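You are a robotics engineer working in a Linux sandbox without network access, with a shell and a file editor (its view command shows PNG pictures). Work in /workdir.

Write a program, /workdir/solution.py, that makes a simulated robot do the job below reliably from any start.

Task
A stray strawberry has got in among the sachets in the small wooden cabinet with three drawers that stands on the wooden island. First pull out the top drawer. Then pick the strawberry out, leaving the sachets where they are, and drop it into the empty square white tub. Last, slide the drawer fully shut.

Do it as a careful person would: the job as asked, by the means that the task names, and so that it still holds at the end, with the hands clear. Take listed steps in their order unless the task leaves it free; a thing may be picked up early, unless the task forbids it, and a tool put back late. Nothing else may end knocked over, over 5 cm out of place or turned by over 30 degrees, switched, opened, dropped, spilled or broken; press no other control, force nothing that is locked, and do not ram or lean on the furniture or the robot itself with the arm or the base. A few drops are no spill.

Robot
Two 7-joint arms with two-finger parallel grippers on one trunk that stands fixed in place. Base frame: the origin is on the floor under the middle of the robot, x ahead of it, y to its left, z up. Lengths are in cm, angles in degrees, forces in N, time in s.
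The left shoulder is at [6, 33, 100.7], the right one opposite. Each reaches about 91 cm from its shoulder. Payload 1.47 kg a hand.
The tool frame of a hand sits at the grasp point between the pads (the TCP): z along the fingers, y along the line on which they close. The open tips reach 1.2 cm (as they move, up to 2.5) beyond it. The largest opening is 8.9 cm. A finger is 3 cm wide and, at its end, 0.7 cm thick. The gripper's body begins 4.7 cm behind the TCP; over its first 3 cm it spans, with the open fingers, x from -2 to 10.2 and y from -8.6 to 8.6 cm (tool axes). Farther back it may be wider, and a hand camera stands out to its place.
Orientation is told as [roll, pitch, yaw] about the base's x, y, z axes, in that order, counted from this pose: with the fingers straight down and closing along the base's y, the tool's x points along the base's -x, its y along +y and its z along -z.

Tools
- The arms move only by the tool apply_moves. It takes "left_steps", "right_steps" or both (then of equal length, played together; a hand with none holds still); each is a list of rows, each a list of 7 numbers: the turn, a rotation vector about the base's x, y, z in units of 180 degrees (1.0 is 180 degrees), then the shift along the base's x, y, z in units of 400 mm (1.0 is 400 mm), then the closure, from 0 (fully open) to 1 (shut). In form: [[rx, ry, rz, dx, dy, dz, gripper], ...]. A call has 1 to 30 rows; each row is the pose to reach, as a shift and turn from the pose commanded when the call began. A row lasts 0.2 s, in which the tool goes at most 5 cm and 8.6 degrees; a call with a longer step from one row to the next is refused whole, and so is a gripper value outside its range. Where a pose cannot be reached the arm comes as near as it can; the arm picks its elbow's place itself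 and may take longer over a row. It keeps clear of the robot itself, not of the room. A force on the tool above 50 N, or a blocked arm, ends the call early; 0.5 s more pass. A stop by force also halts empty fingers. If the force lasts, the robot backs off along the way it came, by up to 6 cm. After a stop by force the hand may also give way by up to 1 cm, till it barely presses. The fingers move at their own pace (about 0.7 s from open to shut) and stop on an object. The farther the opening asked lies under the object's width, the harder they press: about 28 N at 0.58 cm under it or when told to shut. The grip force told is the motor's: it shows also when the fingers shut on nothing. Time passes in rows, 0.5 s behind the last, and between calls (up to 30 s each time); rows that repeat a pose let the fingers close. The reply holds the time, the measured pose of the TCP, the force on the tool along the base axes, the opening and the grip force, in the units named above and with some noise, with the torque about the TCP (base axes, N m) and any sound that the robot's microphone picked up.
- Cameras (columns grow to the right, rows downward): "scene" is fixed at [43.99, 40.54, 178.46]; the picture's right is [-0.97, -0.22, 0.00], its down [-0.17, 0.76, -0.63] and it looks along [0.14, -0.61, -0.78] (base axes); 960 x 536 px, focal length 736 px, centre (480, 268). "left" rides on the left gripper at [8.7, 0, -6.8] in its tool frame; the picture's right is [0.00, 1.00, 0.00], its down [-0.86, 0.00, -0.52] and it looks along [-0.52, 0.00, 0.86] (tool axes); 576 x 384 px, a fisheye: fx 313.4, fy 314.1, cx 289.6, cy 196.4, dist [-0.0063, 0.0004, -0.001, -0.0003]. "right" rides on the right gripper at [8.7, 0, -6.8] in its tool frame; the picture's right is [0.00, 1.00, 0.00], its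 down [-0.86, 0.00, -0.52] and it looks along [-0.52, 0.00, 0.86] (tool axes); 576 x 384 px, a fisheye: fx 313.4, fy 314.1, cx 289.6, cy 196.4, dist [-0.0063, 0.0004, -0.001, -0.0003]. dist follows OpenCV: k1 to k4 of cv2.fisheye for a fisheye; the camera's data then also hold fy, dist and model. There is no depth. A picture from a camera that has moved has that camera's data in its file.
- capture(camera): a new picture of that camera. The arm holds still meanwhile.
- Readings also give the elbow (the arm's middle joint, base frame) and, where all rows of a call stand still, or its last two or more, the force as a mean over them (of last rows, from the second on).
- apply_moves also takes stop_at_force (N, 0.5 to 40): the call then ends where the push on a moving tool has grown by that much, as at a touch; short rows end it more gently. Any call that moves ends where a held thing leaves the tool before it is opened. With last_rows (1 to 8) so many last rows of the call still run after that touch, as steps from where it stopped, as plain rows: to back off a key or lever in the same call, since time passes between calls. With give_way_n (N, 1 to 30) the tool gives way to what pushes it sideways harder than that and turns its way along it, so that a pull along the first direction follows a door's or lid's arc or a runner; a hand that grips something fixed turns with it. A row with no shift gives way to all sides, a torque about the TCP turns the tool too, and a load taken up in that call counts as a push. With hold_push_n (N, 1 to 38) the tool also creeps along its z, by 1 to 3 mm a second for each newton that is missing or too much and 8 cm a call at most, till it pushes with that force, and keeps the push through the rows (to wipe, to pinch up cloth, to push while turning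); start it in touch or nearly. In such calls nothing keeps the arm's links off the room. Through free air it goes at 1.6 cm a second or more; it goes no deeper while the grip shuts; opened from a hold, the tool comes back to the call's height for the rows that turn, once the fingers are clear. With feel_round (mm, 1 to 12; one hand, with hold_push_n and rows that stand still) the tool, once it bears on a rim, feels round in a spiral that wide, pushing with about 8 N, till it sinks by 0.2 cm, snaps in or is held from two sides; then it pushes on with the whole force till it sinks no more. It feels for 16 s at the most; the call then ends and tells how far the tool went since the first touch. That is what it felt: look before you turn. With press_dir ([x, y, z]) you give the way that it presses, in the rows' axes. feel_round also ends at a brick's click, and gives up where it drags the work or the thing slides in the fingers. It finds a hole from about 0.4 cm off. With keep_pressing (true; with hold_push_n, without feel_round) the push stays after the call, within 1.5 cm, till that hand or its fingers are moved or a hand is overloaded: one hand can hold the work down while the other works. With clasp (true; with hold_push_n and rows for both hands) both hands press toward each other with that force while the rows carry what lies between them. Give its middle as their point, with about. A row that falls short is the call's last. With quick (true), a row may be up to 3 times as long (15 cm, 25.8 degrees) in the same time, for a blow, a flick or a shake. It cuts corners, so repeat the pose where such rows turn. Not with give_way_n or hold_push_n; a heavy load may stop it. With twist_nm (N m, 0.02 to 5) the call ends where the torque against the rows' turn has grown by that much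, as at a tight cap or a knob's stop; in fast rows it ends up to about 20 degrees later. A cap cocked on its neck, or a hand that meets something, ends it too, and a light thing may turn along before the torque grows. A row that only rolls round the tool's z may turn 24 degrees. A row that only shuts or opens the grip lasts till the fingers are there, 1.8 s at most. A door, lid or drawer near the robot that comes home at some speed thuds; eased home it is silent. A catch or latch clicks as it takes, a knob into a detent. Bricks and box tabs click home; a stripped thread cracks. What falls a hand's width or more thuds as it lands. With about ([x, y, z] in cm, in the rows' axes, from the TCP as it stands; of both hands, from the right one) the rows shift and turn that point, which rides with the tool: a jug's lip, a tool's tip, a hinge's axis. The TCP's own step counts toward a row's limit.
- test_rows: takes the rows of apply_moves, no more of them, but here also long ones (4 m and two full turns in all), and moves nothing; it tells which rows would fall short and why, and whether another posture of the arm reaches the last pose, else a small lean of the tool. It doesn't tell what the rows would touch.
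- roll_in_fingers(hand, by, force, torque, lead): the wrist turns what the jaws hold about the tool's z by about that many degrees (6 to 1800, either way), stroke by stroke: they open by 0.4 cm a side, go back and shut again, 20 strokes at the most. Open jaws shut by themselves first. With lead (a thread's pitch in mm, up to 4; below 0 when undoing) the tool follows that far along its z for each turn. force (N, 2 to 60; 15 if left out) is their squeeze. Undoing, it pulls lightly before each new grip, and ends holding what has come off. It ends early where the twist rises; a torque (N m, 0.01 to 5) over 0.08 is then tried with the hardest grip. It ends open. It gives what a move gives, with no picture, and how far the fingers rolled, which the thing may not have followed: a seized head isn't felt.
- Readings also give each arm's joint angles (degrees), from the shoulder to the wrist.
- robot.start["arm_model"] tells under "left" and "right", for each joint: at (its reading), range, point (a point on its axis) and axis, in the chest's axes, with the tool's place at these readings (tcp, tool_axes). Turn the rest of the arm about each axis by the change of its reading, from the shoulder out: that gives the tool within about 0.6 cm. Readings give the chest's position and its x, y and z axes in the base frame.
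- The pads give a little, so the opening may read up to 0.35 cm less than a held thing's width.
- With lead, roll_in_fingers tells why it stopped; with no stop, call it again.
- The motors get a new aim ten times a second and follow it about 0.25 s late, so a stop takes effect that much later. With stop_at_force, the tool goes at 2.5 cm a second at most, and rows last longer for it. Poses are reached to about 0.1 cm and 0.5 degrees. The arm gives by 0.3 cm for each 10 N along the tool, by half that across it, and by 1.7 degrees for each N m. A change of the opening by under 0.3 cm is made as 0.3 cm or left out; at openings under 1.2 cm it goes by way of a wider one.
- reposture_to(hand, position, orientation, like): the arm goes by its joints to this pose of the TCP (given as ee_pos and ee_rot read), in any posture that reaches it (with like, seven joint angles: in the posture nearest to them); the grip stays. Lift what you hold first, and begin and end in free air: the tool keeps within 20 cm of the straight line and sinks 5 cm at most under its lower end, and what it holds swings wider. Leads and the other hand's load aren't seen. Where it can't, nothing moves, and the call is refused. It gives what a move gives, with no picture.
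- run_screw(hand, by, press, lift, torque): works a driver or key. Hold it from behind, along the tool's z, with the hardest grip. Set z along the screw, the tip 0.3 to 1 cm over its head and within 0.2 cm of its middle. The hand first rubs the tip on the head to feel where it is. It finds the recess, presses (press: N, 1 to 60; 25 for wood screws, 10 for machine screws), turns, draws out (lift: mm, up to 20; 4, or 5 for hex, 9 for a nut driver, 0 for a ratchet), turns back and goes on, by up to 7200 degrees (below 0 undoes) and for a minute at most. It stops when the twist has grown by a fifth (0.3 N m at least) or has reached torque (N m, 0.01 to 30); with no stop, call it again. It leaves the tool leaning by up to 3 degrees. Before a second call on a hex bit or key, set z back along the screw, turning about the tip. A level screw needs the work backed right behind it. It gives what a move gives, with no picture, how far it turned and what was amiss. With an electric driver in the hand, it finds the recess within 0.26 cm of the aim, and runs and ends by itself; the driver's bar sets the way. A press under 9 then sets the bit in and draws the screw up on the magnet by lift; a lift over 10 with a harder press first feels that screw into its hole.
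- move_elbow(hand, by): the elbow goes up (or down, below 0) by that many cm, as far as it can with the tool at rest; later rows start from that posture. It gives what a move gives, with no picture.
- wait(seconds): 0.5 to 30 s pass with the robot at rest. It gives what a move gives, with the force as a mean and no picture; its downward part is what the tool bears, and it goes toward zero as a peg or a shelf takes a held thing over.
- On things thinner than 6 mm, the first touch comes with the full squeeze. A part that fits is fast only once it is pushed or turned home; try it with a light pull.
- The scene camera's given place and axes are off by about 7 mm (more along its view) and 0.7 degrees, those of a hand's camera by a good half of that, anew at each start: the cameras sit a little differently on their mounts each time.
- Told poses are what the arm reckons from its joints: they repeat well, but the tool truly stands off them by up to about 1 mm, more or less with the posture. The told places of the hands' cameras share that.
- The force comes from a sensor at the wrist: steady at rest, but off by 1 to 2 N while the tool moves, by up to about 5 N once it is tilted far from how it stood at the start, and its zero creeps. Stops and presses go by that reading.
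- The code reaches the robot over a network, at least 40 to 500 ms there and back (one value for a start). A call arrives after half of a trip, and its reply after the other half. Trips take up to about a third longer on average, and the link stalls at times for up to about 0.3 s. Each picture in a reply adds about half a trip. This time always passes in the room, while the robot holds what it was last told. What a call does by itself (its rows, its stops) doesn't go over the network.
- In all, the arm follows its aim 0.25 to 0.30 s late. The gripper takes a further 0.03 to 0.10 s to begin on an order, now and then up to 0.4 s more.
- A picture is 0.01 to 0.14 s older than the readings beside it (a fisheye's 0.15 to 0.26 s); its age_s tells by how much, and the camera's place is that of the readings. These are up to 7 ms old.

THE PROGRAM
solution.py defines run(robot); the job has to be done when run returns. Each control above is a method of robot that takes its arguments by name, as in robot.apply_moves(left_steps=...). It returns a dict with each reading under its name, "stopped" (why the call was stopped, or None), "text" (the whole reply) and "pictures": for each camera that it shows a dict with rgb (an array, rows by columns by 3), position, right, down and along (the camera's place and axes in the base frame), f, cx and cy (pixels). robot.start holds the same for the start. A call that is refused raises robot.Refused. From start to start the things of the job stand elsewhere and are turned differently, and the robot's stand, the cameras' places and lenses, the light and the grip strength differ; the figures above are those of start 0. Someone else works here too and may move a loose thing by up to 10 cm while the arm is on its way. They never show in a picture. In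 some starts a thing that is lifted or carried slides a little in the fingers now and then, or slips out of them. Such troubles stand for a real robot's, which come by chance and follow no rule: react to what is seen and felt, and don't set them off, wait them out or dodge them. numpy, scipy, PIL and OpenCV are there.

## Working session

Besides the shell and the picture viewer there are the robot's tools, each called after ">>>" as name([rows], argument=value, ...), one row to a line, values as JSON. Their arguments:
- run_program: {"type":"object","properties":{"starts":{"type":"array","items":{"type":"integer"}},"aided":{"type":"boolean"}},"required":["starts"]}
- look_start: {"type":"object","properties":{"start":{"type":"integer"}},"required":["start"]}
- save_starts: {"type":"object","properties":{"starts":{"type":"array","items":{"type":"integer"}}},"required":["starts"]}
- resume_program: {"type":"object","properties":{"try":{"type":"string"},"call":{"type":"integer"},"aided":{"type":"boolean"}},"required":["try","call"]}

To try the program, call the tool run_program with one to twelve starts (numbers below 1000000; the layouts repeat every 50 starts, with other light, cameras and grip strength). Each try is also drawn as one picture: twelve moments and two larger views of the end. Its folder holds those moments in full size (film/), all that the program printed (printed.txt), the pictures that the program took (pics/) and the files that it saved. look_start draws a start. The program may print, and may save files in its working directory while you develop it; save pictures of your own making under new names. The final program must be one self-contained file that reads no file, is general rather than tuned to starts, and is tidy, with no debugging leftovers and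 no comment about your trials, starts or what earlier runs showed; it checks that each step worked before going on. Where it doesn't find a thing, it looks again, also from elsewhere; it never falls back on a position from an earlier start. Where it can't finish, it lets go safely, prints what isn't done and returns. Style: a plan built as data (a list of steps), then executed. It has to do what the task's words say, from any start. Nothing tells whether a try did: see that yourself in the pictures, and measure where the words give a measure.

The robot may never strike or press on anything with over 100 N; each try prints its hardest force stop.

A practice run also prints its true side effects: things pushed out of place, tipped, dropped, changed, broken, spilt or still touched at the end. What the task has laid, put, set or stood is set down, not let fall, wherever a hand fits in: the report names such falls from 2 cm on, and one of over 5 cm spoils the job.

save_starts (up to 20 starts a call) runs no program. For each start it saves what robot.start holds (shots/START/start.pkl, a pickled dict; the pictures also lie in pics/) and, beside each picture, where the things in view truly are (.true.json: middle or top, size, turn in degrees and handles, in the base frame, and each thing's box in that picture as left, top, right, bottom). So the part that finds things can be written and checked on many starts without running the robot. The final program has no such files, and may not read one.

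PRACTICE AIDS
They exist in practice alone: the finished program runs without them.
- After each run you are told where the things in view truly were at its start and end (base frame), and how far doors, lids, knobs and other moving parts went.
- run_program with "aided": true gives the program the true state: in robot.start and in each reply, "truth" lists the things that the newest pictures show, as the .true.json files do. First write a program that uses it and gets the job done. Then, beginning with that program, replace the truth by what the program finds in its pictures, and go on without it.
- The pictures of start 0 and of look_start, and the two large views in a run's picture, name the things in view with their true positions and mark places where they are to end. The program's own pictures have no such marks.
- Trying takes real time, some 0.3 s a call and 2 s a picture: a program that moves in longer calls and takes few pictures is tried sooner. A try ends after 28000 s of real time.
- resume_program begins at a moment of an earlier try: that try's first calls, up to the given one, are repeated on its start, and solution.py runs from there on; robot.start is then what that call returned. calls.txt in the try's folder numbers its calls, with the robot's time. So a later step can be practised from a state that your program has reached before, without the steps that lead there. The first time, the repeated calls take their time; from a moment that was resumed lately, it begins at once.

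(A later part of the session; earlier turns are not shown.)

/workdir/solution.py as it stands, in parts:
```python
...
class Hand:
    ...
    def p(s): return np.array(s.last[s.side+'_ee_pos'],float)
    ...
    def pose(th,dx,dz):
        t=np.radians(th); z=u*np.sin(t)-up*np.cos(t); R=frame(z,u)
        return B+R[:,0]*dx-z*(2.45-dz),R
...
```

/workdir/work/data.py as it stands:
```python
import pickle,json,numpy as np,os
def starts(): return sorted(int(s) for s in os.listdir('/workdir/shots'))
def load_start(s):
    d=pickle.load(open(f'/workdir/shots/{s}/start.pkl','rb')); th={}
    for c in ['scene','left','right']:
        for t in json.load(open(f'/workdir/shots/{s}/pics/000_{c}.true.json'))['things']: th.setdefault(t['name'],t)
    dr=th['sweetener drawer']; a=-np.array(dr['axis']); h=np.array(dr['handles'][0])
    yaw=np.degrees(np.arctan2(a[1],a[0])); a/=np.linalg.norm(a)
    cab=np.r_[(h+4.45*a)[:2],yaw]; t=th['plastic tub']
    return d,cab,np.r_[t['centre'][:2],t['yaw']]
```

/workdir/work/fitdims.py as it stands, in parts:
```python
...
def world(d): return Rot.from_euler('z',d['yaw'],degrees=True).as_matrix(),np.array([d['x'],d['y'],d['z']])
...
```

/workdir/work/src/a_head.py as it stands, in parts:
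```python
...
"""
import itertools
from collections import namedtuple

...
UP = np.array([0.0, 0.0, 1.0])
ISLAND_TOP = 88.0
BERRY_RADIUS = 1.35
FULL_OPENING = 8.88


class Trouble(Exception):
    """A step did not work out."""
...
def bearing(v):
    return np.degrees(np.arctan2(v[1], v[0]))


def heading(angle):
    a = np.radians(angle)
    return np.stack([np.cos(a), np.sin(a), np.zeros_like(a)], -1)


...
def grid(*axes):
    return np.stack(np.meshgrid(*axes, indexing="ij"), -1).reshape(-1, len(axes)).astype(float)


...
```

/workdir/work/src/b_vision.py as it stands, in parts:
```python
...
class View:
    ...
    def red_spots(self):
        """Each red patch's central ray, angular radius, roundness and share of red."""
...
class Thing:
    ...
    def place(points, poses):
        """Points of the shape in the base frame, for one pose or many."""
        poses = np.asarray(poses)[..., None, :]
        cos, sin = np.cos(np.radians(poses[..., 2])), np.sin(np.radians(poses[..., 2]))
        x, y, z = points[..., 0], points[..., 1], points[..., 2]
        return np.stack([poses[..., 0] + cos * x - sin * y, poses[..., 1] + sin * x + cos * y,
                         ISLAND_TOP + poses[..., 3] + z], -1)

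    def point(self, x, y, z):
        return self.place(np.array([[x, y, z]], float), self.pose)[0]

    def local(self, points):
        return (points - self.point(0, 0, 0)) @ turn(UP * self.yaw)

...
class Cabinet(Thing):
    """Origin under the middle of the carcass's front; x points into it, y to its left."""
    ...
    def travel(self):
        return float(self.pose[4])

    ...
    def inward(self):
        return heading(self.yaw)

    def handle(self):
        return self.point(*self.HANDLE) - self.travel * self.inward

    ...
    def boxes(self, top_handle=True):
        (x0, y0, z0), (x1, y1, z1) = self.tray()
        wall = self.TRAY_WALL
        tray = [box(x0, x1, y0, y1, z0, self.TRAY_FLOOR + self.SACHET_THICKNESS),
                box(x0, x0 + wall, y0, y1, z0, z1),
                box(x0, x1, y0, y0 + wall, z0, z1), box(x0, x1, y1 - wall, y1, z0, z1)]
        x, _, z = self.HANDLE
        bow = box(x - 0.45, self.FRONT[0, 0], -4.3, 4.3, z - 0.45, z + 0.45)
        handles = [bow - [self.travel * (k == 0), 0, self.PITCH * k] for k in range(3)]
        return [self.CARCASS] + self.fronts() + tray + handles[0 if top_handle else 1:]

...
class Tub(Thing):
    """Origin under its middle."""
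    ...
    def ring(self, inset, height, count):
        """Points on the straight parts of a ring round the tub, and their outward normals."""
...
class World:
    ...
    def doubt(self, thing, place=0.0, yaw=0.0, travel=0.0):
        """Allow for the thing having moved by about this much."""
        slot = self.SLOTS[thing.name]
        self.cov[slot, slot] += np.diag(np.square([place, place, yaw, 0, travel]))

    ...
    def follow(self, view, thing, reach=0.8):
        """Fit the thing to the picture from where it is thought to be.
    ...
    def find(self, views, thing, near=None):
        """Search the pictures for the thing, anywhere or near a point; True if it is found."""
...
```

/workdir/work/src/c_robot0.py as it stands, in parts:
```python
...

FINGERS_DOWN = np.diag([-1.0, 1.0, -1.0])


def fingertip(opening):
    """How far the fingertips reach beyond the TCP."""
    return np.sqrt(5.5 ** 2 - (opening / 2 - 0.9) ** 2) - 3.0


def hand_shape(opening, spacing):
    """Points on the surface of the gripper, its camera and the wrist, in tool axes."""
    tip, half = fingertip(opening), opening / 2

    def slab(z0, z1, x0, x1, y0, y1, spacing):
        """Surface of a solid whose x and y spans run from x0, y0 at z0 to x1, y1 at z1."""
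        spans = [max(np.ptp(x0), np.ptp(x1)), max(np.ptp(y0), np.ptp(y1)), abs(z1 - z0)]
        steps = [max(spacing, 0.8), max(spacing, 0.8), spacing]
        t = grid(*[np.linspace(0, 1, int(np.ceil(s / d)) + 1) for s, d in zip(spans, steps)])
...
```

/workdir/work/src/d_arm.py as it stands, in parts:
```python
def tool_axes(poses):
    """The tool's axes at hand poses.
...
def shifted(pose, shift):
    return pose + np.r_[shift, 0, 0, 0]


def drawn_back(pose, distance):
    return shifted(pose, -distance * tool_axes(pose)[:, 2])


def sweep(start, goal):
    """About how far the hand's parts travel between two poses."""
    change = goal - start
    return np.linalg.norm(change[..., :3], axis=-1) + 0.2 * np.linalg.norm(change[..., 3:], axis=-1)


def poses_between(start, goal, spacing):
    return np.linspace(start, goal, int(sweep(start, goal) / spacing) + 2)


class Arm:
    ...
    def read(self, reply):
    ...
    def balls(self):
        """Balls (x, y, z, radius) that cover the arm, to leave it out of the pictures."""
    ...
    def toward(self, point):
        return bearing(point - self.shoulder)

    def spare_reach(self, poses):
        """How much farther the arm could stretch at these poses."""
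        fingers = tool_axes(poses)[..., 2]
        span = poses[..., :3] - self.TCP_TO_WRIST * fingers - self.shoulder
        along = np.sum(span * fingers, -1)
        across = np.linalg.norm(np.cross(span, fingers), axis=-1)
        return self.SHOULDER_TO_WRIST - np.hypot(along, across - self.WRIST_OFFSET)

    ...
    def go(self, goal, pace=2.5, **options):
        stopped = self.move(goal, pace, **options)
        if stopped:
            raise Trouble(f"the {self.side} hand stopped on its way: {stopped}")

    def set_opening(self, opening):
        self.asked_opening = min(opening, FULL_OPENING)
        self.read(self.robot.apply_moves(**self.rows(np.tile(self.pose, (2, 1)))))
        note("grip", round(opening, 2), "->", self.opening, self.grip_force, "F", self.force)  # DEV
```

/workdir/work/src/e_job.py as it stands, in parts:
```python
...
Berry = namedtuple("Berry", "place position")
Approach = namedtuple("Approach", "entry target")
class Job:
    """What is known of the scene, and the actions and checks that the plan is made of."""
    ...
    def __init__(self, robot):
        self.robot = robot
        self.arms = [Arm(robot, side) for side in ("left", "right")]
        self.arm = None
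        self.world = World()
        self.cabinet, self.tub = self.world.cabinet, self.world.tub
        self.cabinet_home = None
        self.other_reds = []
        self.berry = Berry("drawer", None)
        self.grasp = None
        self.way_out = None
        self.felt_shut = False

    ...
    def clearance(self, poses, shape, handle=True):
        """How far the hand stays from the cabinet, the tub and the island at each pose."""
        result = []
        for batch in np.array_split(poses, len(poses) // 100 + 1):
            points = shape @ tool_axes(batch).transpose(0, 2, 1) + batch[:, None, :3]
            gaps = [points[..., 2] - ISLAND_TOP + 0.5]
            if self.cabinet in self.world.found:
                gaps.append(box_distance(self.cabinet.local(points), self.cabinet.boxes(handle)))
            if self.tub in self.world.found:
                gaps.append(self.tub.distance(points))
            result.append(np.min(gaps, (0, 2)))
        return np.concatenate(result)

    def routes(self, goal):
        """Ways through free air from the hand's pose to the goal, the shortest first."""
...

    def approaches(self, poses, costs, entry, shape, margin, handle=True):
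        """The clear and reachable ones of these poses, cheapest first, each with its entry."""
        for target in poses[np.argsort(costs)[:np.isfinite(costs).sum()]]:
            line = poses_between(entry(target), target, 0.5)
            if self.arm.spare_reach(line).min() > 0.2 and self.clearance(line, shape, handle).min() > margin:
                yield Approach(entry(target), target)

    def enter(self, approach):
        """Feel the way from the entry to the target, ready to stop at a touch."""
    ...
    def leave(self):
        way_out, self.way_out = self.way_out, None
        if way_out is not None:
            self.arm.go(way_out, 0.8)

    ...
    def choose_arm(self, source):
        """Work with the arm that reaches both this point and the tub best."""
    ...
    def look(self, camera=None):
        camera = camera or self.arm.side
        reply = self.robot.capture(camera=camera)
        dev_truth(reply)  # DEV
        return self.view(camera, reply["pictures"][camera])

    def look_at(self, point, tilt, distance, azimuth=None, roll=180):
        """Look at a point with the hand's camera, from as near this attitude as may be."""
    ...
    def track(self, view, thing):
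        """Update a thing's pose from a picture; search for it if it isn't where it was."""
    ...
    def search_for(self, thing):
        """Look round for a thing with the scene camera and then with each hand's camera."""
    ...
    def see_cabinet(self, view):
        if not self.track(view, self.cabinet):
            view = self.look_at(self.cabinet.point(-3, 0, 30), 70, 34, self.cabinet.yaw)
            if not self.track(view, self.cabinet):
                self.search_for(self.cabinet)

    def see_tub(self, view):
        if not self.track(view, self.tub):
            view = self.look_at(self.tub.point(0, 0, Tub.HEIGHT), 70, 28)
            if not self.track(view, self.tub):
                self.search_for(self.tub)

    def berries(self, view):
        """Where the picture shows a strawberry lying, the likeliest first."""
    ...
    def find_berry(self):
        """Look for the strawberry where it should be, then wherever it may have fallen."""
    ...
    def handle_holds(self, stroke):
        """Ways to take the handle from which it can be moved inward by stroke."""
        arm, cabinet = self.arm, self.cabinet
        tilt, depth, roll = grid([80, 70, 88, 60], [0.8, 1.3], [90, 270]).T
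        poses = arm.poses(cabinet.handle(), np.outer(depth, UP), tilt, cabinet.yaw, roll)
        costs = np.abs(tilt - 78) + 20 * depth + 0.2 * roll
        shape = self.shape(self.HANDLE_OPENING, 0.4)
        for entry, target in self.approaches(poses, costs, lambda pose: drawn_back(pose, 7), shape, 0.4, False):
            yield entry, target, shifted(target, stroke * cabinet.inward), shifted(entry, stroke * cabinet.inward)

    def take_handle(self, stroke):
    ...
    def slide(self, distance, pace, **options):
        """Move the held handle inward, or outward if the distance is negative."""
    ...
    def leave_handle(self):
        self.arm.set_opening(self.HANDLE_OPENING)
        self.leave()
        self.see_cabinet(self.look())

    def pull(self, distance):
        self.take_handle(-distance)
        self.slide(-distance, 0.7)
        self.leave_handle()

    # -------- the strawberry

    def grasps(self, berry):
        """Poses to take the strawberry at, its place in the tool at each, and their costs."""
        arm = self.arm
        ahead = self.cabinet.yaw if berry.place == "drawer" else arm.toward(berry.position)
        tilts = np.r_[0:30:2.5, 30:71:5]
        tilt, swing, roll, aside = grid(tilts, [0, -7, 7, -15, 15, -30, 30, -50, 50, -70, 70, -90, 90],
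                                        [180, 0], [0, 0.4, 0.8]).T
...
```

```bash
cd /workdir/work/src; df -h /workdir | tail -1; python3 - <<'E'
s=open('e_job.py').read()
s=s[:s.index("    # -------- the strawberry")]
s=s.replace("gaps = [points[..., 2] - ISLAND_TOP + 0.5]","gaps = [points[..., 2] - ISLAND_TOP]")
s=s.replace('''    def approaches(self, poses, costs, entry, shape, margin, handle=True):
        """The clear and reachable ones of these poses, cheapest first, each with its entry."""
        for target in poses[np.argsort(costs)[:np.isfinite(costs).sum()]]:
            line = poses_between(entry(target), target, 0.5)
            if self.arm.spare_reach(line).min() > 0.2 and self.clearance(line, shape, handle).min() > margin:
                yield Approach(entry(target), target)
''','''    def approaches(self, poses, costs, entries, shape, margin, handle=True):
        """The clear and reachable ones of these poses, cheapest first, each with an entry."""
        for target in poses[np.argsort(costs)[:200]]:
            for entry in entries(target):
                line = poses_between(entry, target, 0.5)
                if self.arm.spare_reach(line).min() > 0.2 and self.clearance(line, shape, handle).min() > margin:
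                    note("approach", target.round(1), "spare %.1f clear %.2f" % (self.arm.spare_reach(line).min(), self.clearance(line, shape, handle).min()))  # DEV
                    yield Approach(entry, target)
                    break
''')
s=s.replace("lambda pose: drawn_back(pose, 7), shape","lambda pose: [drawn_back(pose, 7)], shape")
s+='''    def pull_drawer(self):
        self.see_cabinet(self.look_at(self.cabinet.point(-3, 0, 22), 70, 34, self.cabinet.yaw))
        self.cabinet_home = self.cabinet_home or tuple(self.cabinet.pose[:2])
        self.pull(Cabinet.FULL_TRAVEL - self.cabinet.travel)

    def shut_drawer(self):
        """Ease the drawer home, and push the cabinet back if it was drawn nearer."""
        cabinet = self.cabinet
        drawn = max((self.cabinet_home - cabinet.pose[:2]) @ cabinet.inward[:2], 0.0)
        self.take_handle(cabinet.travel + drawn)
        if cabinet.travel > 1.5:
            self.slide(cabinet.travel - 0.8, 0.7)
        self.slide(cabinet.travel + 0.6, 0.1, stop_at_force=3.0)
        if drawn > 1.0:
            self.slide(drawn - 0.3, 0.4)
        self.leave_handle()
        self.pushed_home = True

    # -------- the strawberry

    def grasps(self, berry):
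        """Clear poses at which the fingers lie on both sides of the strawberry, and their costs."""
        arm = self.arm
        ahead = self.cabinet.yaw if berry.place == "drawer" else arm.toward(berry.position)
        swings = [0, -7, 7, -15, 15, -30, 30, -50, 50, -70, 70, -90, 90]
        tilt, swing, roll, aside = grid(np.r_[0:30:2.5, 30:71:5], swings, [180, 0], [0, 0.4, 0.8]).T
        headroom = BERRY_RADIUS - Cabinet.SACHET_THICKNESS - 0.12
        sin, cos = np.sin(np.radians(tilt)), np.cos(np.radians(tilt))
        depth = (headroom - (FINGER_HALF_WIDTH - aside) * sin) / cos
        in_tool = np.column_stack([aside * np.cos(np.radians(roll)), 0 * tilt, fingertip(3.0) - depth])
        poses = arm.poses(berry.position, in_tool, tilt, ahead + swing, roll)[depth > 0.35]
        costs = (aside - 3 * depth + 0.02 * np.abs(swing) + 3 * (roll == 0))[depth > 0.35]
        clear = self.clearance(poses, self.shape(self.BERRY_OPENING, 0.4))
        costs += 5 * np.maximum(0.65 - clear, 0) + 0.4 * np.maximum(3 - arm.spare_reach(poses), 0)
        return poses[clear > 0.3], costs[clear > 0.3]

    def draw_cabinet_nearer(self, poses):
        """Pull on the open drawer just so far that the cabinet follows and these poses are in reach."""
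        cabinet = self.cabinet
        rim = self.tub.place(self.tub.ring(0, Tub.HEIGHT - 5, 9)[0], self.tub.pose)
        for distance in np.arange(1.0, 14.0, 0.5):
            spare = self.arm.spare_reach(shifted(poses, -distance * cabinet.inward)).max()
            crowded = cabinet.distance(rim + distance * cabinet.inward).min() < 1.0
            if spare > (0.5 if crowded else 1.3):
                note("drag", distance, crowded)  # DEV
                self.pull(distance + Cabinet.FULL_TRAVEL - cabinet.travel)
                return
        raise Trouble("the strawberry is out of reach")

    def sighting(self, berry):
        """The strawberry as the hand's camera sees it now, the nearest to where it was."""
        view = self.look()
        if berry.place == "drawer":
            self.world.follow(view, self.cabinet)
            dev_track(self, view, self.cabinet, "")  # DEV
        return min(self.berries(view), default=None,
                   key=lambda seen: np.linalg.norm(seen.position - berry.position))

    def reach_round_berry(self):
        """Bring the open fingers to both sides of the strawberry; False if it has to be found anew."""
        berry = self.berry
        self.choose_arm(berry.position)
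        arm = self.arm
        poses, costs = self.grasps(berry)
        if not len(poses):
            raise Trouble("there is no room for the fingers round the strawberry")
        reachable = arm.spare_reach(poses) > 0.25
        if not reachable.any() and berry.place == "drawer":
            self.draw_cabinet_nearer(poses)
            return False
        arm.set_opening(self.BERRY_OPENING)
        lean = heading(self.cabinet.yaw if berry.place == "drawer" else arm.toward(berry.position))[:2]

        def entries(pose):
            return [pose + np.r_[0, 0, 8.5, more * lean, 0] for more in (20, 10, 0)] + [drawn_back(pose, 9)]

        shape = self.shape(self.BERRY_OPENING, 0.4)
        entry, target = self.travel(self.approaches(poses[reachable], costs[reachable], entries, shape, 0.29))
        seen = self.sighting(berry)
        if seen is None or np.linalg.norm(seen.position - berry.position) > 0.5:
            return False
        self.enter(Approach(entry, shifted(target, seen.position - berry.position)))
        berry, seen = seen, self.sighting(seen)
        if seen is None or np.linalg.norm(seen.position - berry.position) > 0.7:
            self.leave()
            return False
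        off_centre = (seen.position - arm.pose[:3]) @ arm.axes[:, 1]
        if abs(off_centre) > 0.15:
            arm.go(shifted(arm.pose, off_centre * arm.axes[:, 1]))
        self.berry = seen
        return True

    def pick_berry(self):
        for attempt in range(4):
            self.find_berry()
            if self.berry_in_tub():
                return
            if self.reach_round_berry():
                break
        else:
            raise Trouble("the strawberry does not stay in one place")
        arm = self.arm
        for opening in np.arange(3.7, 2.0, -0.32):
            arm.set_opening(opening)
            if arm.grip_force > self.GENTLE_GRIP:
                break
        else:
            raise Trouble("the fingers closed on nothing")
        self.grasp = self.berry, Approach(self.way_out, arm.pose)
        self.berry = Berry("hand", (self.berry.position - arm.pose[:3]) @ arm.axes)
        self.leave()

    def put_berry_back(self):
        berry, (entry, target) = self.grasp
        self.travel([[entry]])
        self.enter(Approach(entry, shifted(target, 0.1 * UP)))
        self.arm.set_opening(self.BERRY_OPENING)
        self.berry = berry
        self.leave()

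    def releases(self):
        """Approaches that end with the strawberry low over the middle of the tub."""
        arm, middle = self.arm, self.tub.point(0, 0, Tub.HEIGHT)
        tilt, swing, height, short = grid([20, 35, 50, 60, 70, 78, 85], np.arange(-60, 61, 15),
                                          np.arange(-3, 3.1, 1.5), [0, 1.3, 2.6]).T
        azimuth = arm.toward(middle) + swing
        points = middle + np.outer(height, UP) - short[:, None] * heading(azimuth)
        poses = arm.poses(points, self.berry.position, tilt, azimuth, 180)
        shape = self.shape(self.BERRY_OPENING, 0.8)
        clear, spare = self.clearance(poses, shape), arm.spare_reach(poses)
        costs = (0.4 * height + 0.8 * short + 0.02 * np.abs(swing) + 0.02 * np.abs(tilt - 45)
                 + 3 * np.maximum(1.5 - clear, 0) + 0.4 * np.maximum(3 - spare, 0))
        good = (clear > 0.7) & (spare > 0.2)

        def entries(pose):
            return [shifted(drawn_back(pose, 8), rise * UP) for rise in (2, 0)]

        return self.approaches(poses[good], costs[good], entries, shape, 0.7)

    def reach_over_tub(self):
        """Bring the strawberry over the tub; False if the tub turns out to stand elsewhere."""
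        tub = self.tub
        expected = tub.pose.copy()
        approach = self.travel(self.releases())
        self.see_tub(self.look())
        if np.abs(tub.pose - expected)[:3] @ [1, 1, 0.1] > 0.8 or sweep(self.arm.pose, approach.entry) > 1:
            return False
        self.enter(approach)
        view = self.look()
        fits = self.world.follow(view, tub)
        dev_track(self, view, tub, fits)  # DEV
        if fits is False:
            self.leave()
        return fits is not False

    def drop_berry(self):
        self.track(self.look("scene"), self.tub)
        for attempt in range(4):
            if next(self.releases(), None) is None:
                self.put_berry_back()
                raise Trouble(f"the {self.arm.side} hand cannot reach the tub")
            if self.reach_over_tub():
                break
        else:
            raise Trouble("the tub does not stay in one place")
        self.arm.set_opening(self.BERRY_OPENING)
        self.berry = Berry("lost", None)
        views = [self.look()]
        self.leave()
        views.append(self.look())
        for berry in itertools.chain(*map(self.berries, views)):
            if berry.place == "tub":
                self.berry = berry
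                return
        self.find_berry()

    # -------- beginning and end

    def survey(self):
        views = [self.view(camera, picture) for camera, picture in self.robot.start["pictures"].items()]
        for thing in (self.cabinet, self.tub):
            if thing not in self.world.found and not self.world.find(views, thing):
                self.search_for(thing)
            dev_track(self, views[0], thing, "found")  # DEV
        self.other_reds = [(view.eye, spot.ray) for view in views for spot in view.red_spots()]
        self.choose_arm(self.cabinet.point(-0.6 * Cabinet.FULL_TRAVEL, 0, Cabinet.TRAY_FLOOR + BERRY_RADIUS))

    def stand_clear(self):
        arm = self.arm
        tilt, distance = grid([45, 65, 25], [32, 38]).T
        azimuth = arm.toward(arm.pose[:3])
        points = arm.shoulder + np.outer(distance, heading(azimuth)) + 28 * UP
        self.travel([pose] for pose in arm.poses(points, [0, 0, 0], tilt, azimuth, 90))

    def recover(self):
        """After trouble: note a lost strawberry, let go of all else and back out."""
        arm = self.arm
        if arm is None:
            return
        if self.berry.place == "hand" and not self.holds_berry():
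            self.berry = Berry("lost", None)
        if not self.holds_berry():
            arm.set_opening(self.BERRY_OPENING)
        self.world.doubt(self.cabinet, place=0.5, yaw=1.0, travel=0.3)
        self.leave()

    def give_up(self):
        for action in (self.recover, self.put_berry_back, self.stand_clear):
            if self.arm is not None and (action != self.put_berry_back or self.holds_berry()):
                with contextlib.suppress(Trouble, self.robot.Refused):
                    action()

    # -------- checks

    def things_found(self):
        return len(self.world.found) == 2 and self.arm is not None

    def drawer_out(self):
        return self.cabinet.travel > Cabinet.FULL_TRAVEL - 1.0 or self.berry_in_tub()

    def holds_berry(self):
        return self.berry.place == "hand" and self.arm.grip_force > 0.7

    def berry_picked(self):
        return self.holds_berry() or self.berry_in_tub()

    def berry_in_tub(self):
        return self.berry.place == "tub"

    def drawer_shut(self):
        return self.pushed_home and self.cabinet.travel < 0.3

    def hands_clear(self):
        return self.arm is not None and self.clearance(self.arm.pose[None], self.shape(FULL_OPENING, 1.2))[0] > 10


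Step = namedtuple("Step", "goal act done tries")

PLAN = [
    Step("find the cabinet and the tub", Job.survey, Job.things_found, 2),
    Step("pull out the top drawer", Job.pull_drawer, Job.drawer_out, 4),
    Step("pick the strawberry out", Job.pick_berry, Job.berry_picked, 6),
    Step("drop the strawberry into the tub", Job.drop_berry, Job.berry_in_tub, 6),
    Step("slide the drawer shut", Job.shut_drawer, Job.drawer_shut, 4),
    Step("draw the hands clear", Job.stand_clear, Job.hands_clear, 2),
]


def run(robot):
    """Keep working on the first step of the plan that is not done, or has come undone."""
    job, tried = Job(robot), Counter()
    dev_truth(robot.start)  # DEV
    while True:
        undone = [step for step in PLAN if not step.done(job)]
        if not undone:
            print("The job is done.")
            return
        step = undone[0]
        if tried[step.goal] == step.tries:
            job.give_up()
            print("Not done:", "; ".join(step.goal for step in PLAN if not step.done(job)))
            return
        tried[step.goal] += 1
        print("Step:", step.goal)
        try:
            step.act(job)
        except (Trouble, robot.Refused) as trouble:
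            print("Trouble:", trouble)
            with contextlib.suppress(Trouble, robot.Refused):
                job.recover()
'''
s=s.replace("self.felt_shut = False","self.pushed_home = False")
open('e_job.py','w').write(s)

s=open('a_head.py').read()
s=s.replace("import itertools\nfrom collections import namedtuple","import contextlib\nimport functools\nimport itertools\nfrom collections import Counter, namedtuple")
s=s.replace("BERRY_RADIUS = 1.35\n","BERRY_RADIUS = 1.35\nBERRY_MEAN_RADIUS = 1.5\n")
open('a_head.py','w').write(s)
s=open('b_vision.py').read()
s=s.replace("self.TRAY_FLOOR + self.SACHET_THICKNESS)","self.TRAY_FLOOR)")
open('b_vision.py','w').write(s)
s=open('c_robot0.py').read()
s=s.replace("FINGERS_DOWN = np.diag([-1.0, 1.0, -1.0])\n","FINGERS_DOWN = np.diag([-1.0, 1.0, -1.0])\nFINGER_HALF_WIDTH = 1.55\nCAMERA_PLACE = np.array([8.7, 0.0, -6.8])\nCAMERA_SIGHT = np.array([-0.42, 0.0, 0.91])\n")
s=s.replace("def hand_shape(","@functools.lru_cache(64)\ndef hand_shape(")
open('c_robot0.py','w').write(s)
s=open('d_arm.py').read()
s=s.replace("return pose + np.r_[shift, 0, 0, 0]","return pose + np.r_[shift, 0, 0, 0]")
open('d_arm.py','w').write(s)
E
cat > z_dev.py <<'E'


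import pickle, time, traceback
DEV = dict(t=0.0, truth={}, views=[])
np.set_printoptions(suppress=True, linewidth=200)


def note(*a, t=None):
    if t is not None: DEV["t"] = t
    print("[%.0f]" % DEV["t"], *a)


def dev_truth(reply):
    for t in reply.get("truth") or []:
        DEV["truth"][t["name"]] = t
    DEV["fresh"] = [t["name"] for t in reply.get("truth") or []]


def dev_view(job, view, picture):
    view.number = len(DEV["views"])
    pic = dict(picture); pic["rgb"] = cv2.imencode(".png", np.asarray(picture["rgb"], np.uint8))[1]
    DEV["views"].append(dict(camera=view.camera, picture=pic, balls=np.vstack([a.balls() for a in job.arms]).astype(np.float32),
                             mean=job.world.mean.copy(), cov=job.world.cov.copy(), truth=dict(DEV["truth"]), t=DEV["t"]))


def dev_track(job, view, thing, fits):
    T, err = DEV["truth"], ""
    if thing.name == "cabinet" and "sweetener drawer" in T:
        d = T["sweetener drawer"]
        err = "handle err %s travel true %s berry %s" % ((thing.handle() - d["handles"][0]).round(2), d["now"], T.get("strawberry", {}).get("centre"))
    if thing.name == "tub" and "plastic tub" in T:
        d = T["plastic tub"]
        err = "err %s" % (thing.pose[:2] - d["centre"][:2]).round(2)
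    DEV["views"][view.number]["after"] = job.world.mean.copy()
    note("  see #%d" % view.number, view.camera, thing.name, fits, getattr(job.world, "last_fit", None), thing.pose.round(2), err)


_run = run


def run(robot):
    t = time.process_time()
    try:
        _run(robot)
    except Exception:
        traceback.print_exc()
        print(traceback.format_exc())
    print("cpu", round(time.process_time() - t, 1))
    pickle.dump(DEV["views"], open("views.pkl", "wb"))
E
cat > ../build.py <<'E'
import sys,re
parts=['a_head','b_vision','c_robot0','d_arm','e_job']
def source(final=False,extra=()):
    s=''.join(open(f'/workdir/work/src/{n}.py').read() for n in parts)
    if final: return ''.join(l for l in s.splitlines(True) if not l.rstrip().endswith('# DEV'))
    return s+open('/workdir/work/src/z_dev.py').read()+''.join(open(e).read() for e in extra)
if __name__=='__main__':
    a=sys.argv[1:]
    s=source('final' in a,[x for x in a if x!='final']); compile(s,'solution.py','exec'); open('/workdir/solution.py','w').write(s); print(len(s.splitlines()),'lines')
E
cd ..; python3 build.py
cat > t_plan.py <<'E'
import sys,time
from data import *
from build import source
exec(source())
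class Mock:
    class Refused(Exception): pass
    def __init__(s,d): s.start=d
def note(*a,**k): pass
for s in (list(map(int,sys.argv[1:])) or range(30)):
    d,cab,tub=load_start(s); j=Job(Mock(d)); j.cabinet.pose[:]=[*cab,0,12]; j.tub.pose[:]=[*tub,0,0]; j.world.found=[j.cabinet,j.tub]
    j.park=lambda a:None
    b=Berry('drawer',j.cabinet.point(4.45-12,0,24.45)); j.choose_arm(b.position); a=j.arm; t=time.time()
    poses,costs=j.grasps(b); sp=a.spare_reach(poses); drag=[0]
    if sp.max()<=0.25:
        j.pull=lambda x:drag.__setitem__(0,x); j.draw_cabinet_nearer(poses); j.cabinet.pose[:2]-=drag[0]*j.cabinet.inward[:2]
        b=Berry('drawer',j.cabinet.point(4.45-12,0,24.45)); poses,costs=j.grasps(b); sp=a.spare_reach(poses)
    lean=heading(j.cabinet.yaw)[:2]; ok=sp>0.25
    ap=next(j.approaches(poses[ok],costs[ok],lambda p:[p+np.r_[0,0,8.5,m*lean,0] for m in (20,10,0)],j.shape(4.6,0.4),0.29))
    it=(b.position-ap.target[:3])@tool_axes(ap.target); cl=j.clearance(ap.target[None],j.shape(4.6,0.4))[0]
    j.berry=Berry('hand',it); a.grip_force=4; a.opening=a.asked_opening=3; a.pose=ap.entry; t1=time.time()
    r=next(j.releases(),None); t2=time.time()
    if r is None: print(s,'NO RELEASE'); continue
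    ro=next(j.routes(r.entry),None); t3=time.time()
    bp=r.target[:3]+tool_axes(r.target)@it
    print(s,a.side,'drag',drag[0],'tilt %.0f az %.0f'%(np.hypot(*ap.target[3:5]),bearing(ap.target[3:5])-cab[2]),it.round(2),'spare %.1f clear %.2f'%(a.spare_reach(ap.target),cl),'| rel tilt %.0f az %.0f'%(np.hypot(*r.target[3:5]),bearing(r.target[3:5])),j.tub.local(bp).round(1),'spare %.1f'%a.spare_reach(r.target),'vias',[p[:3].round().tolist() for p in ro[:-1]] if ro else None,'cpu %.1f %.1f %.1f'%(t1-t,t2-t1,t3-t2),flush=True)
E
python3 t_plan.py
```

```text
/dev/vda        252G  1.8G   80G   3% /
1374 lines
0 right drag 0 tilt 20 az 0 [-0.8   0.    1.86] spare 1.4 clear 0.66 | rel tilt 78 az -14 [ 0.   0.  11.5] spare 15.7 vias [[61.0, -8.0, 123.0], [53.0, -8.0, 123.0]] cpu 0.3 0.2 0.2
1 right drag 2.0 tilt 20 az 0 [-0.8   0.    1.86] spare 0.3 clear 0.66 | rel tilt 70 az 30 [ 0.   0.  11.5] spare 28.7 vias [[59.0, -5.0, 129.0], [53.0, -6.0, 111.0]] cpu 0.5 0.2 0.2
2 right drag 0 tilt 20 az 0 [-0.8  -0.    1.86] spare 3.1 clear 0.66 | rel tilt 85 az -1 [ 0.  0. 13.] spare 22.5 vias [[58.0, -9.0, 129.0], [56.0, 0.0, 118.0]] cpu 0.2 0.2 0.4
3 left drag 5.5 tilt 20 az 0 [-0.8  -0.    1.86] spare 0.6 clear 0.66 | rel tilt 50 az -22 [ 0.  0. 10.] spare 33.7 vias [[56.0, -1.0, 129.0]] cpu 0.5 0.2 0.1
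4 right drag 0 tilt 20 az 0 [-0.8   0.    1.86] spare 2.0 clear 0.66 | rel tilt 50 az 39 [ 0.  0. 10.] spare 21.1 vias [[67.0, -18.0, 129.0]] cpu 0.2 0.2 0.1
5 left drag 10.5 tilt 20 az -0 [-0.8  -0.    1.86] spare 0.4 clear 0.66 | rel tilt 50 az 10 [ 0.  0. 10.] spare 33.8 vias [[66.0, 15.0, 123.0]] cpu 0.5 0.2 0.0
6 right drag 12.5 tilt 20 az 0 [-0.8  -0.    1.86] spare 0.3 clear 0.66 | rel tilt 50 az 43 [ 0.  0. 10.] spare 2.8 vias [[70.0, 5.0, 123.0], [64.0, 21.0, 112.0]] cpu 0.5 0.2 0.1
7 right drag 0 tilt 10 az -0 [-0.  -0.   1.9] spare 2.8 clear 0.67 | rel tilt 20 az 35 [0.  0.  8.5] spare 17.5 vias [[55.0, -15.0, 129.0]] cpu 0.3 0.2 0.1
8 left drag 8.0 tilt 20 az -0 [-0.8  -0.    1.86] spare 0.6 clear 0.66 | rel tilt 50 az -23 [ 0.  0. 10.] spare 34.9 vias [[56.0, -1.0, 129.0]] cpu 0.5 0.2 0.1
9 left drag 0 tilt 20 az 0 [-0.8  -0.    1.86] spare 2.8 clear 0.66 | rel tilt 78 az -25 [ 0.   0.  11.5] spare 32.1 vias [[56.0, 2.0, 123.0], [48.0, 2.0, 123.0]] cpu 0.3 0.2 0.3
10 right drag 0 tilt 20 az 0 [-0.8   0.    1.86] spare 3.2 clear 0.66 | rel tilt 50 az 22 [ 0.  0. 10.] spare 35.1 vias [[57.0, -8.0, 129.0]] cpu 0.3 0.2 0.1
11 right drag 0 tilt 8 az 0 [0.   0.   1.83] spare 4.8 clear 0.64 | rel tilt 35 az -37 [ 0.  0. 10.] spare 40.2 vias [[50.0, -53.0, 129.0]] cpu 0.3 0.2 0.1
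12 right drag 0 tilt 20 az -0 [-0.8  -0.    1.86] spare 0.9 clear 0.66 | rel tilt 50 az 47 [ 0.  0. 10.] spare 6.8 vias [[71.0, 0.0, 123.0]] cpu 0.3 0.2 0.0
13 right drag 0 tilt 18 az 0 [-0.4  -0.    1.96] spare 3.0 clear 0.66 | rel tilt 70 az 27 [ 0.   0.  11.5] spare 35.4 vias [[55.0, -2.0, 123.0], [47.0, -3.0, 123.0]] cpu 0.3 0.2 0.2
14 right drag 0 tilt 20 az 0 [-0.8  -0.    1.86] spare 1.0 clear 0.66 | rel tilt 50 az 30 [ 0.  0. 10.] spare 32.2 vias [[69.0, -20.0, 129.0]] cpu 0.3 0.2 0.1
15 right drag 0 tilt 8 az -0 [0.   0.   1.83] spare 4.8 clear 0.64 | rel tilt 20 az 33 [ 0.  0. 10.] spare 14.6 vias [[64.0, -9.0, 123.0], [55.0, -0.0, 114.0]] cpu 0.3 0.2 0.1
16 right drag 3.0 tilt 20 az 0 [-0.8  -0.    1.86] spare 0.5 clear 0.66 | rel tilt 50 az 29 [ 0.  0. 10.] spare 29.9 vias [[59.0, -5.0, 129.0]] cpu 0.5 0.2 0.1
17 right drag 0 tilt 20 az 0 [-0.8  -0.    1.86] spare 2.5 clear 0.66 | rel tilt 50 az 37 [ 0.  0. 10.] spare 24.2 vias [[57.0, -6.0, 129.0], [52.0, 1.0, 112.0]] cpu 0.3 0.2 0.2
18 right drag 0 tilt 22 az -0 [-0.8  -0.    1.88] spare 0.8 clear 0.43 | rel tilt 35 az 40 [ 0.  0. 10.] spare 15.8 vias [[67.0, -10.0, 129.0]] cpu 0.3 0.2 0.1
19 right drag 0 tilt 12 az 0 [-0.   -0.    1.96] spare 3.1 clear 0.66 | rel tilt 60 az 37 [ 0.   0.  11.5] spare 30.7 vias [[52.0, -6.0, 129.0], [48.0, -2.0, 111.0]] cpu 0.4 0.2 0.2
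20 right drag 4.0 tilt 20 az 0 [-0.8  -0.    1.86] spare 0.3 clear 0.66 | rel tilt 50 az 51 [ 0.  0. 10.] spare 12.9 vias [[68.0, 9.0, 123.0], [49.0, 21.0, 112.0]] cpu 0.6 0.2 0.1
21 right drag 0 tilt 8 az 0 [0.   0.   1.83] spare 7.2 clear 0.64 | rel tilt 50 az 2 [ 0.   0.  11.5] spare 35.7 vias [[44.0, -58.0, 129.0]] cpu 0.3 0.2 0.1
22 right drag 0 tilt 20 az 0 [-0.8   0.    1.86] spare 2.0 clear 0.66 | rel tilt 78 az 19 [ 0.   0.  11.5] spare 31.2 vias [[63.0, -13.0, 123.0], [55.0, -13.0, 123.0]] cpu 0.6 0.3 0.2
23 right drag 0 tilt 12 az 0 [-0.    0.    1.96] spare 2.8 clear 0.66 | rel tilt 60 az 20 [ 0.   0.  11.5] spare 37.4 vias [[56.0, -14.0, 129.0]] cpu 0.3 0.2 0.1
24 right drag 0 tilt 13 az 0 [-0.    0.    1.96] spare 3.6 clear 0.66 | rel tilt 50 az 40 [ 0.   0.  11.5] spare 15.0 vias [[68.0, -6.0, 123.0], [57.0, 10.0, 113.0]] cpu 0.3 0.2 0.1
25 right drag 2.0 tilt 20 az 0 [-0.8  -0.    1.86] spare 0.5 clear 0.66 | rel tilt 78 az 28 [ 0.  -0.  11.5] spare 29.3 vias [[60.0, -3.0, 123.0], [52.0, -3.0, 123.0]] cpu 0.6 0.2 0.2
26 right drag 0 tilt 20 az 0 [-0.8   0.    1.86] spare 2.3 clear 0.66 | rel tilt 85 az 26 [ 0.  0. 13.] spare 27.3 vias [[61.0, -9.0, 123.0], [53.0, -10.0, 123.0]] cpu 0.3 0.2 0.2
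27 right drag 0 tilt 8 az 0 [-0.   -0.    1.83] spare 3.0 clear 0.64 | rel tilt 35 az 29 [ 0.  0. 10.] spare 13.2 vias [[61.0, 2.0, 123.0], [51.0, 14.0, 113.0]] cpu 0.3 0.2 0.1
28 right drag 2.5 tilt 20 az -0 [-0.8   0.    1.86] spare 0.3 clear 0.66 | rel tilt 20 az 41 [0.  0.  8.5] spare 14.0 vias [[68.0, -14.0, 129.0]] cpu 0.5 0.2 0.1
29 left drag 0 tilt 22 az 0 [-0.8  -0.    1.88] spare 0.4 clear 0.43 | rel tilt 35 az 1 [ 0.  0. 10.] spare 20.9 vias [[67.0, 10.0, 123.0], [61.0, 18.0, 114.0]] cpu 0.3 0.2 0.1
```

>>> run_program(starts=[0], aided=true)

```text
start 0: the program ran to its end; ended at 159 s after 81 calls; force stops 0; side effects: berry broken; picture: runs/008_start0/film.png
truly, at the start (base frame, cm): sweetener drawer middle [79.8, -7.3, 113.2], slid to 0.0 (shut 0.0, open 12.0); strawberry middle [81.2, -7.3, 112.4], turned -89.0 degrees; plastic tub middle [67.1, 3.1, 93.0], turned 15.0 degrees
truly, at the end (base frame, cm): sweetener drawer middle [79.8, -7.3, 113.2], slid to 0.0 (shut 0.0, open 12.0); strawberry middle [64.3, 3.2, 89.8], turned -90.0 degrees; plastic tub middle [67.0, 3.1, 93.0], turned 15.0 degrees
truly, parts that move: sweetener drawer slides from 0 (shut) to 120 (open) mm: 0 at the start, 0 to 120 on the way, 0 at the end; salt drawer slides from 0 (shut) to 120 (open) mm: 0 at the start, 0 to 0 on the way, 0 at the end; pepper drawer slides from 0 (shut) to 120 (open) mm: 0 at the start, 0 to 0 on the way, 0 at the end; call key slides from 0 (shut) to 3 (open) mm: -0 at the start, -0 to -0 on the way, -0 at the end; 9 key slides from 0 (shut) to 3 (open) mm: -0 at the start, -0 to -0 on the way, -0 at the end; 6 key slides from 0 (shut) to 3 (open) mm: -0 at the start, -0 to -0 on the way, -0 at the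 end; 0 key slides from 0 (shut) to 3 (open) mm: -0 at the start, -0 to -0 on the way, -0 at the end; 3 key slides from 0 (shut) to 3 (open) mm: -0 at the start, -0 to -0 on the way, -0 at the end
123] grip 4.6 -> 4.6 0.1 F [-0.9  0.1 -0.4]
[128] move right [  57.5    3.1  104.3   78.     0.9 -179.4] -> [ 0.01 -0.02  0.08  0.   -0.08  0.13] [  30.    9.   18.  119. -110.   50.  129.] F [-0.6 -0.2 -0.3] grip 4.6 0.2 None []
[128]   spot island [75.32 35.77 89.43] size 0.86 round 0.42 fill 0.67  
[128]   spot island [93.44 35.2  89.43] size 1.36 round 0.48 fill 0.50  
[128]   spot island [75.68 35.64 89.43] size 1.01 round 0.53 fill 0.64  
[128]   see #19 scene cabinet  (162, 0.91) [76.77 -7.33  0.88 -0.02 11.91] handle err [ 0.12  0.02 -0.02] travel true 12.0 berry [64.3, 3.2, 89.8]
[128]   spot tub [64.43  3.1  89.93] size 0.74 round 0.87 fill 0.96  likely
Step: slide the drawer shut
[128] grip 4.0 -> 4.0 0.1 F [-0.6 -0.3 -0.7]
[128] approach [ 59.6  -7.6 114.2  80.    1.2 -89.1] spare 28.1 clear 0.71
[136] move right [ 52.7  -7.7 115.4  80.    1.2 -89.1] -> [ 0.03 -0.02 -0.02 -0.2   0.12 -0.32] [  23.  -20.   12.  134. -104.   33.   28.] F [-0.3 -0.1 -0.3] grip 4.0 0.1 None []
[136]   see #20 right cabinet True (118, 0.81) [76.77 -7.32  0.83 -0.02 11.91] handle err [ 0.12  0.05 -0.02] travel true 12.0 berry [64.3, 3.2, 89.8]
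[141] move right [ 59.6  -7.6 114.2  80.    1.2 -89.1] -> [-0.07  0.07 -0.   -0.1   0.02  0.02] [  21.   -8.   10.  124. -112.   32.   33.] F [-0.7 -0.1 -0.3] grip 4.0 0.1 None []
[141] grip 0.0 -> 0.76 27.7 F [-0.3 -0.2  0.9]
[147] move right [ 70.7  -7.3 114.2  80.    1.2 -89. ] -> [-0.1   0.01 -0.03 -0.1   0.14  0.1 ] [  18.   11.    8.  102. -116.   27.   31.] F [-2.6  1.  -0.1] grip 0.76 27.9 None []
[150] move right [ 72.1  -7.3 114.2  79.9   1.4 -88.9] -> [-0.5   0.02 -0.01  0.    0.    0.  ] [  17.   12.    8.  100. -115.   26.   30.] F [-1.   1.2 -0.2] grip 0.76 27.7 stopped in row 12 (right hand): the force on the tool changed by as much as was asked; the commanded pose now lies on the row's line, as far along as the tool got []
[150] grip 4.0 -> 4.0 0.1 F [-0.4 -0.3 -0.5]
[154] move right [ 64.7  -7.4 115.4  79.9   1.4 -88.9] -> [ 0.04 -0.05  0.01  0.   -0.02  0.08] [  19.    0.    9.  113. -113.   29.   30.] F [-0.8  0.1 -0.6] grip 4.0 0.0 None []
[154]   see #21 right cabinet True (122, 0.88) [76.79 -7.31  0.74 -0.02 -0.03] handle err [ 0.07  0.03 -0.02] travel true 0.0 berry [64.3, 3.2, 89.8]
Step: draw the hands clear
[159] move right [ 35.3 -20.2 128.7  41.3  17.9 -66.5] -> [ 0.   -0.04 -0.01  0.21  0.27 -0.22] [ 51. -56. -10. 124. -23.  68. -71.] F [-0.1 -0.3 -0.1] grip 4.0 0.0 None []
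The job is done.
cpu 9.3
```

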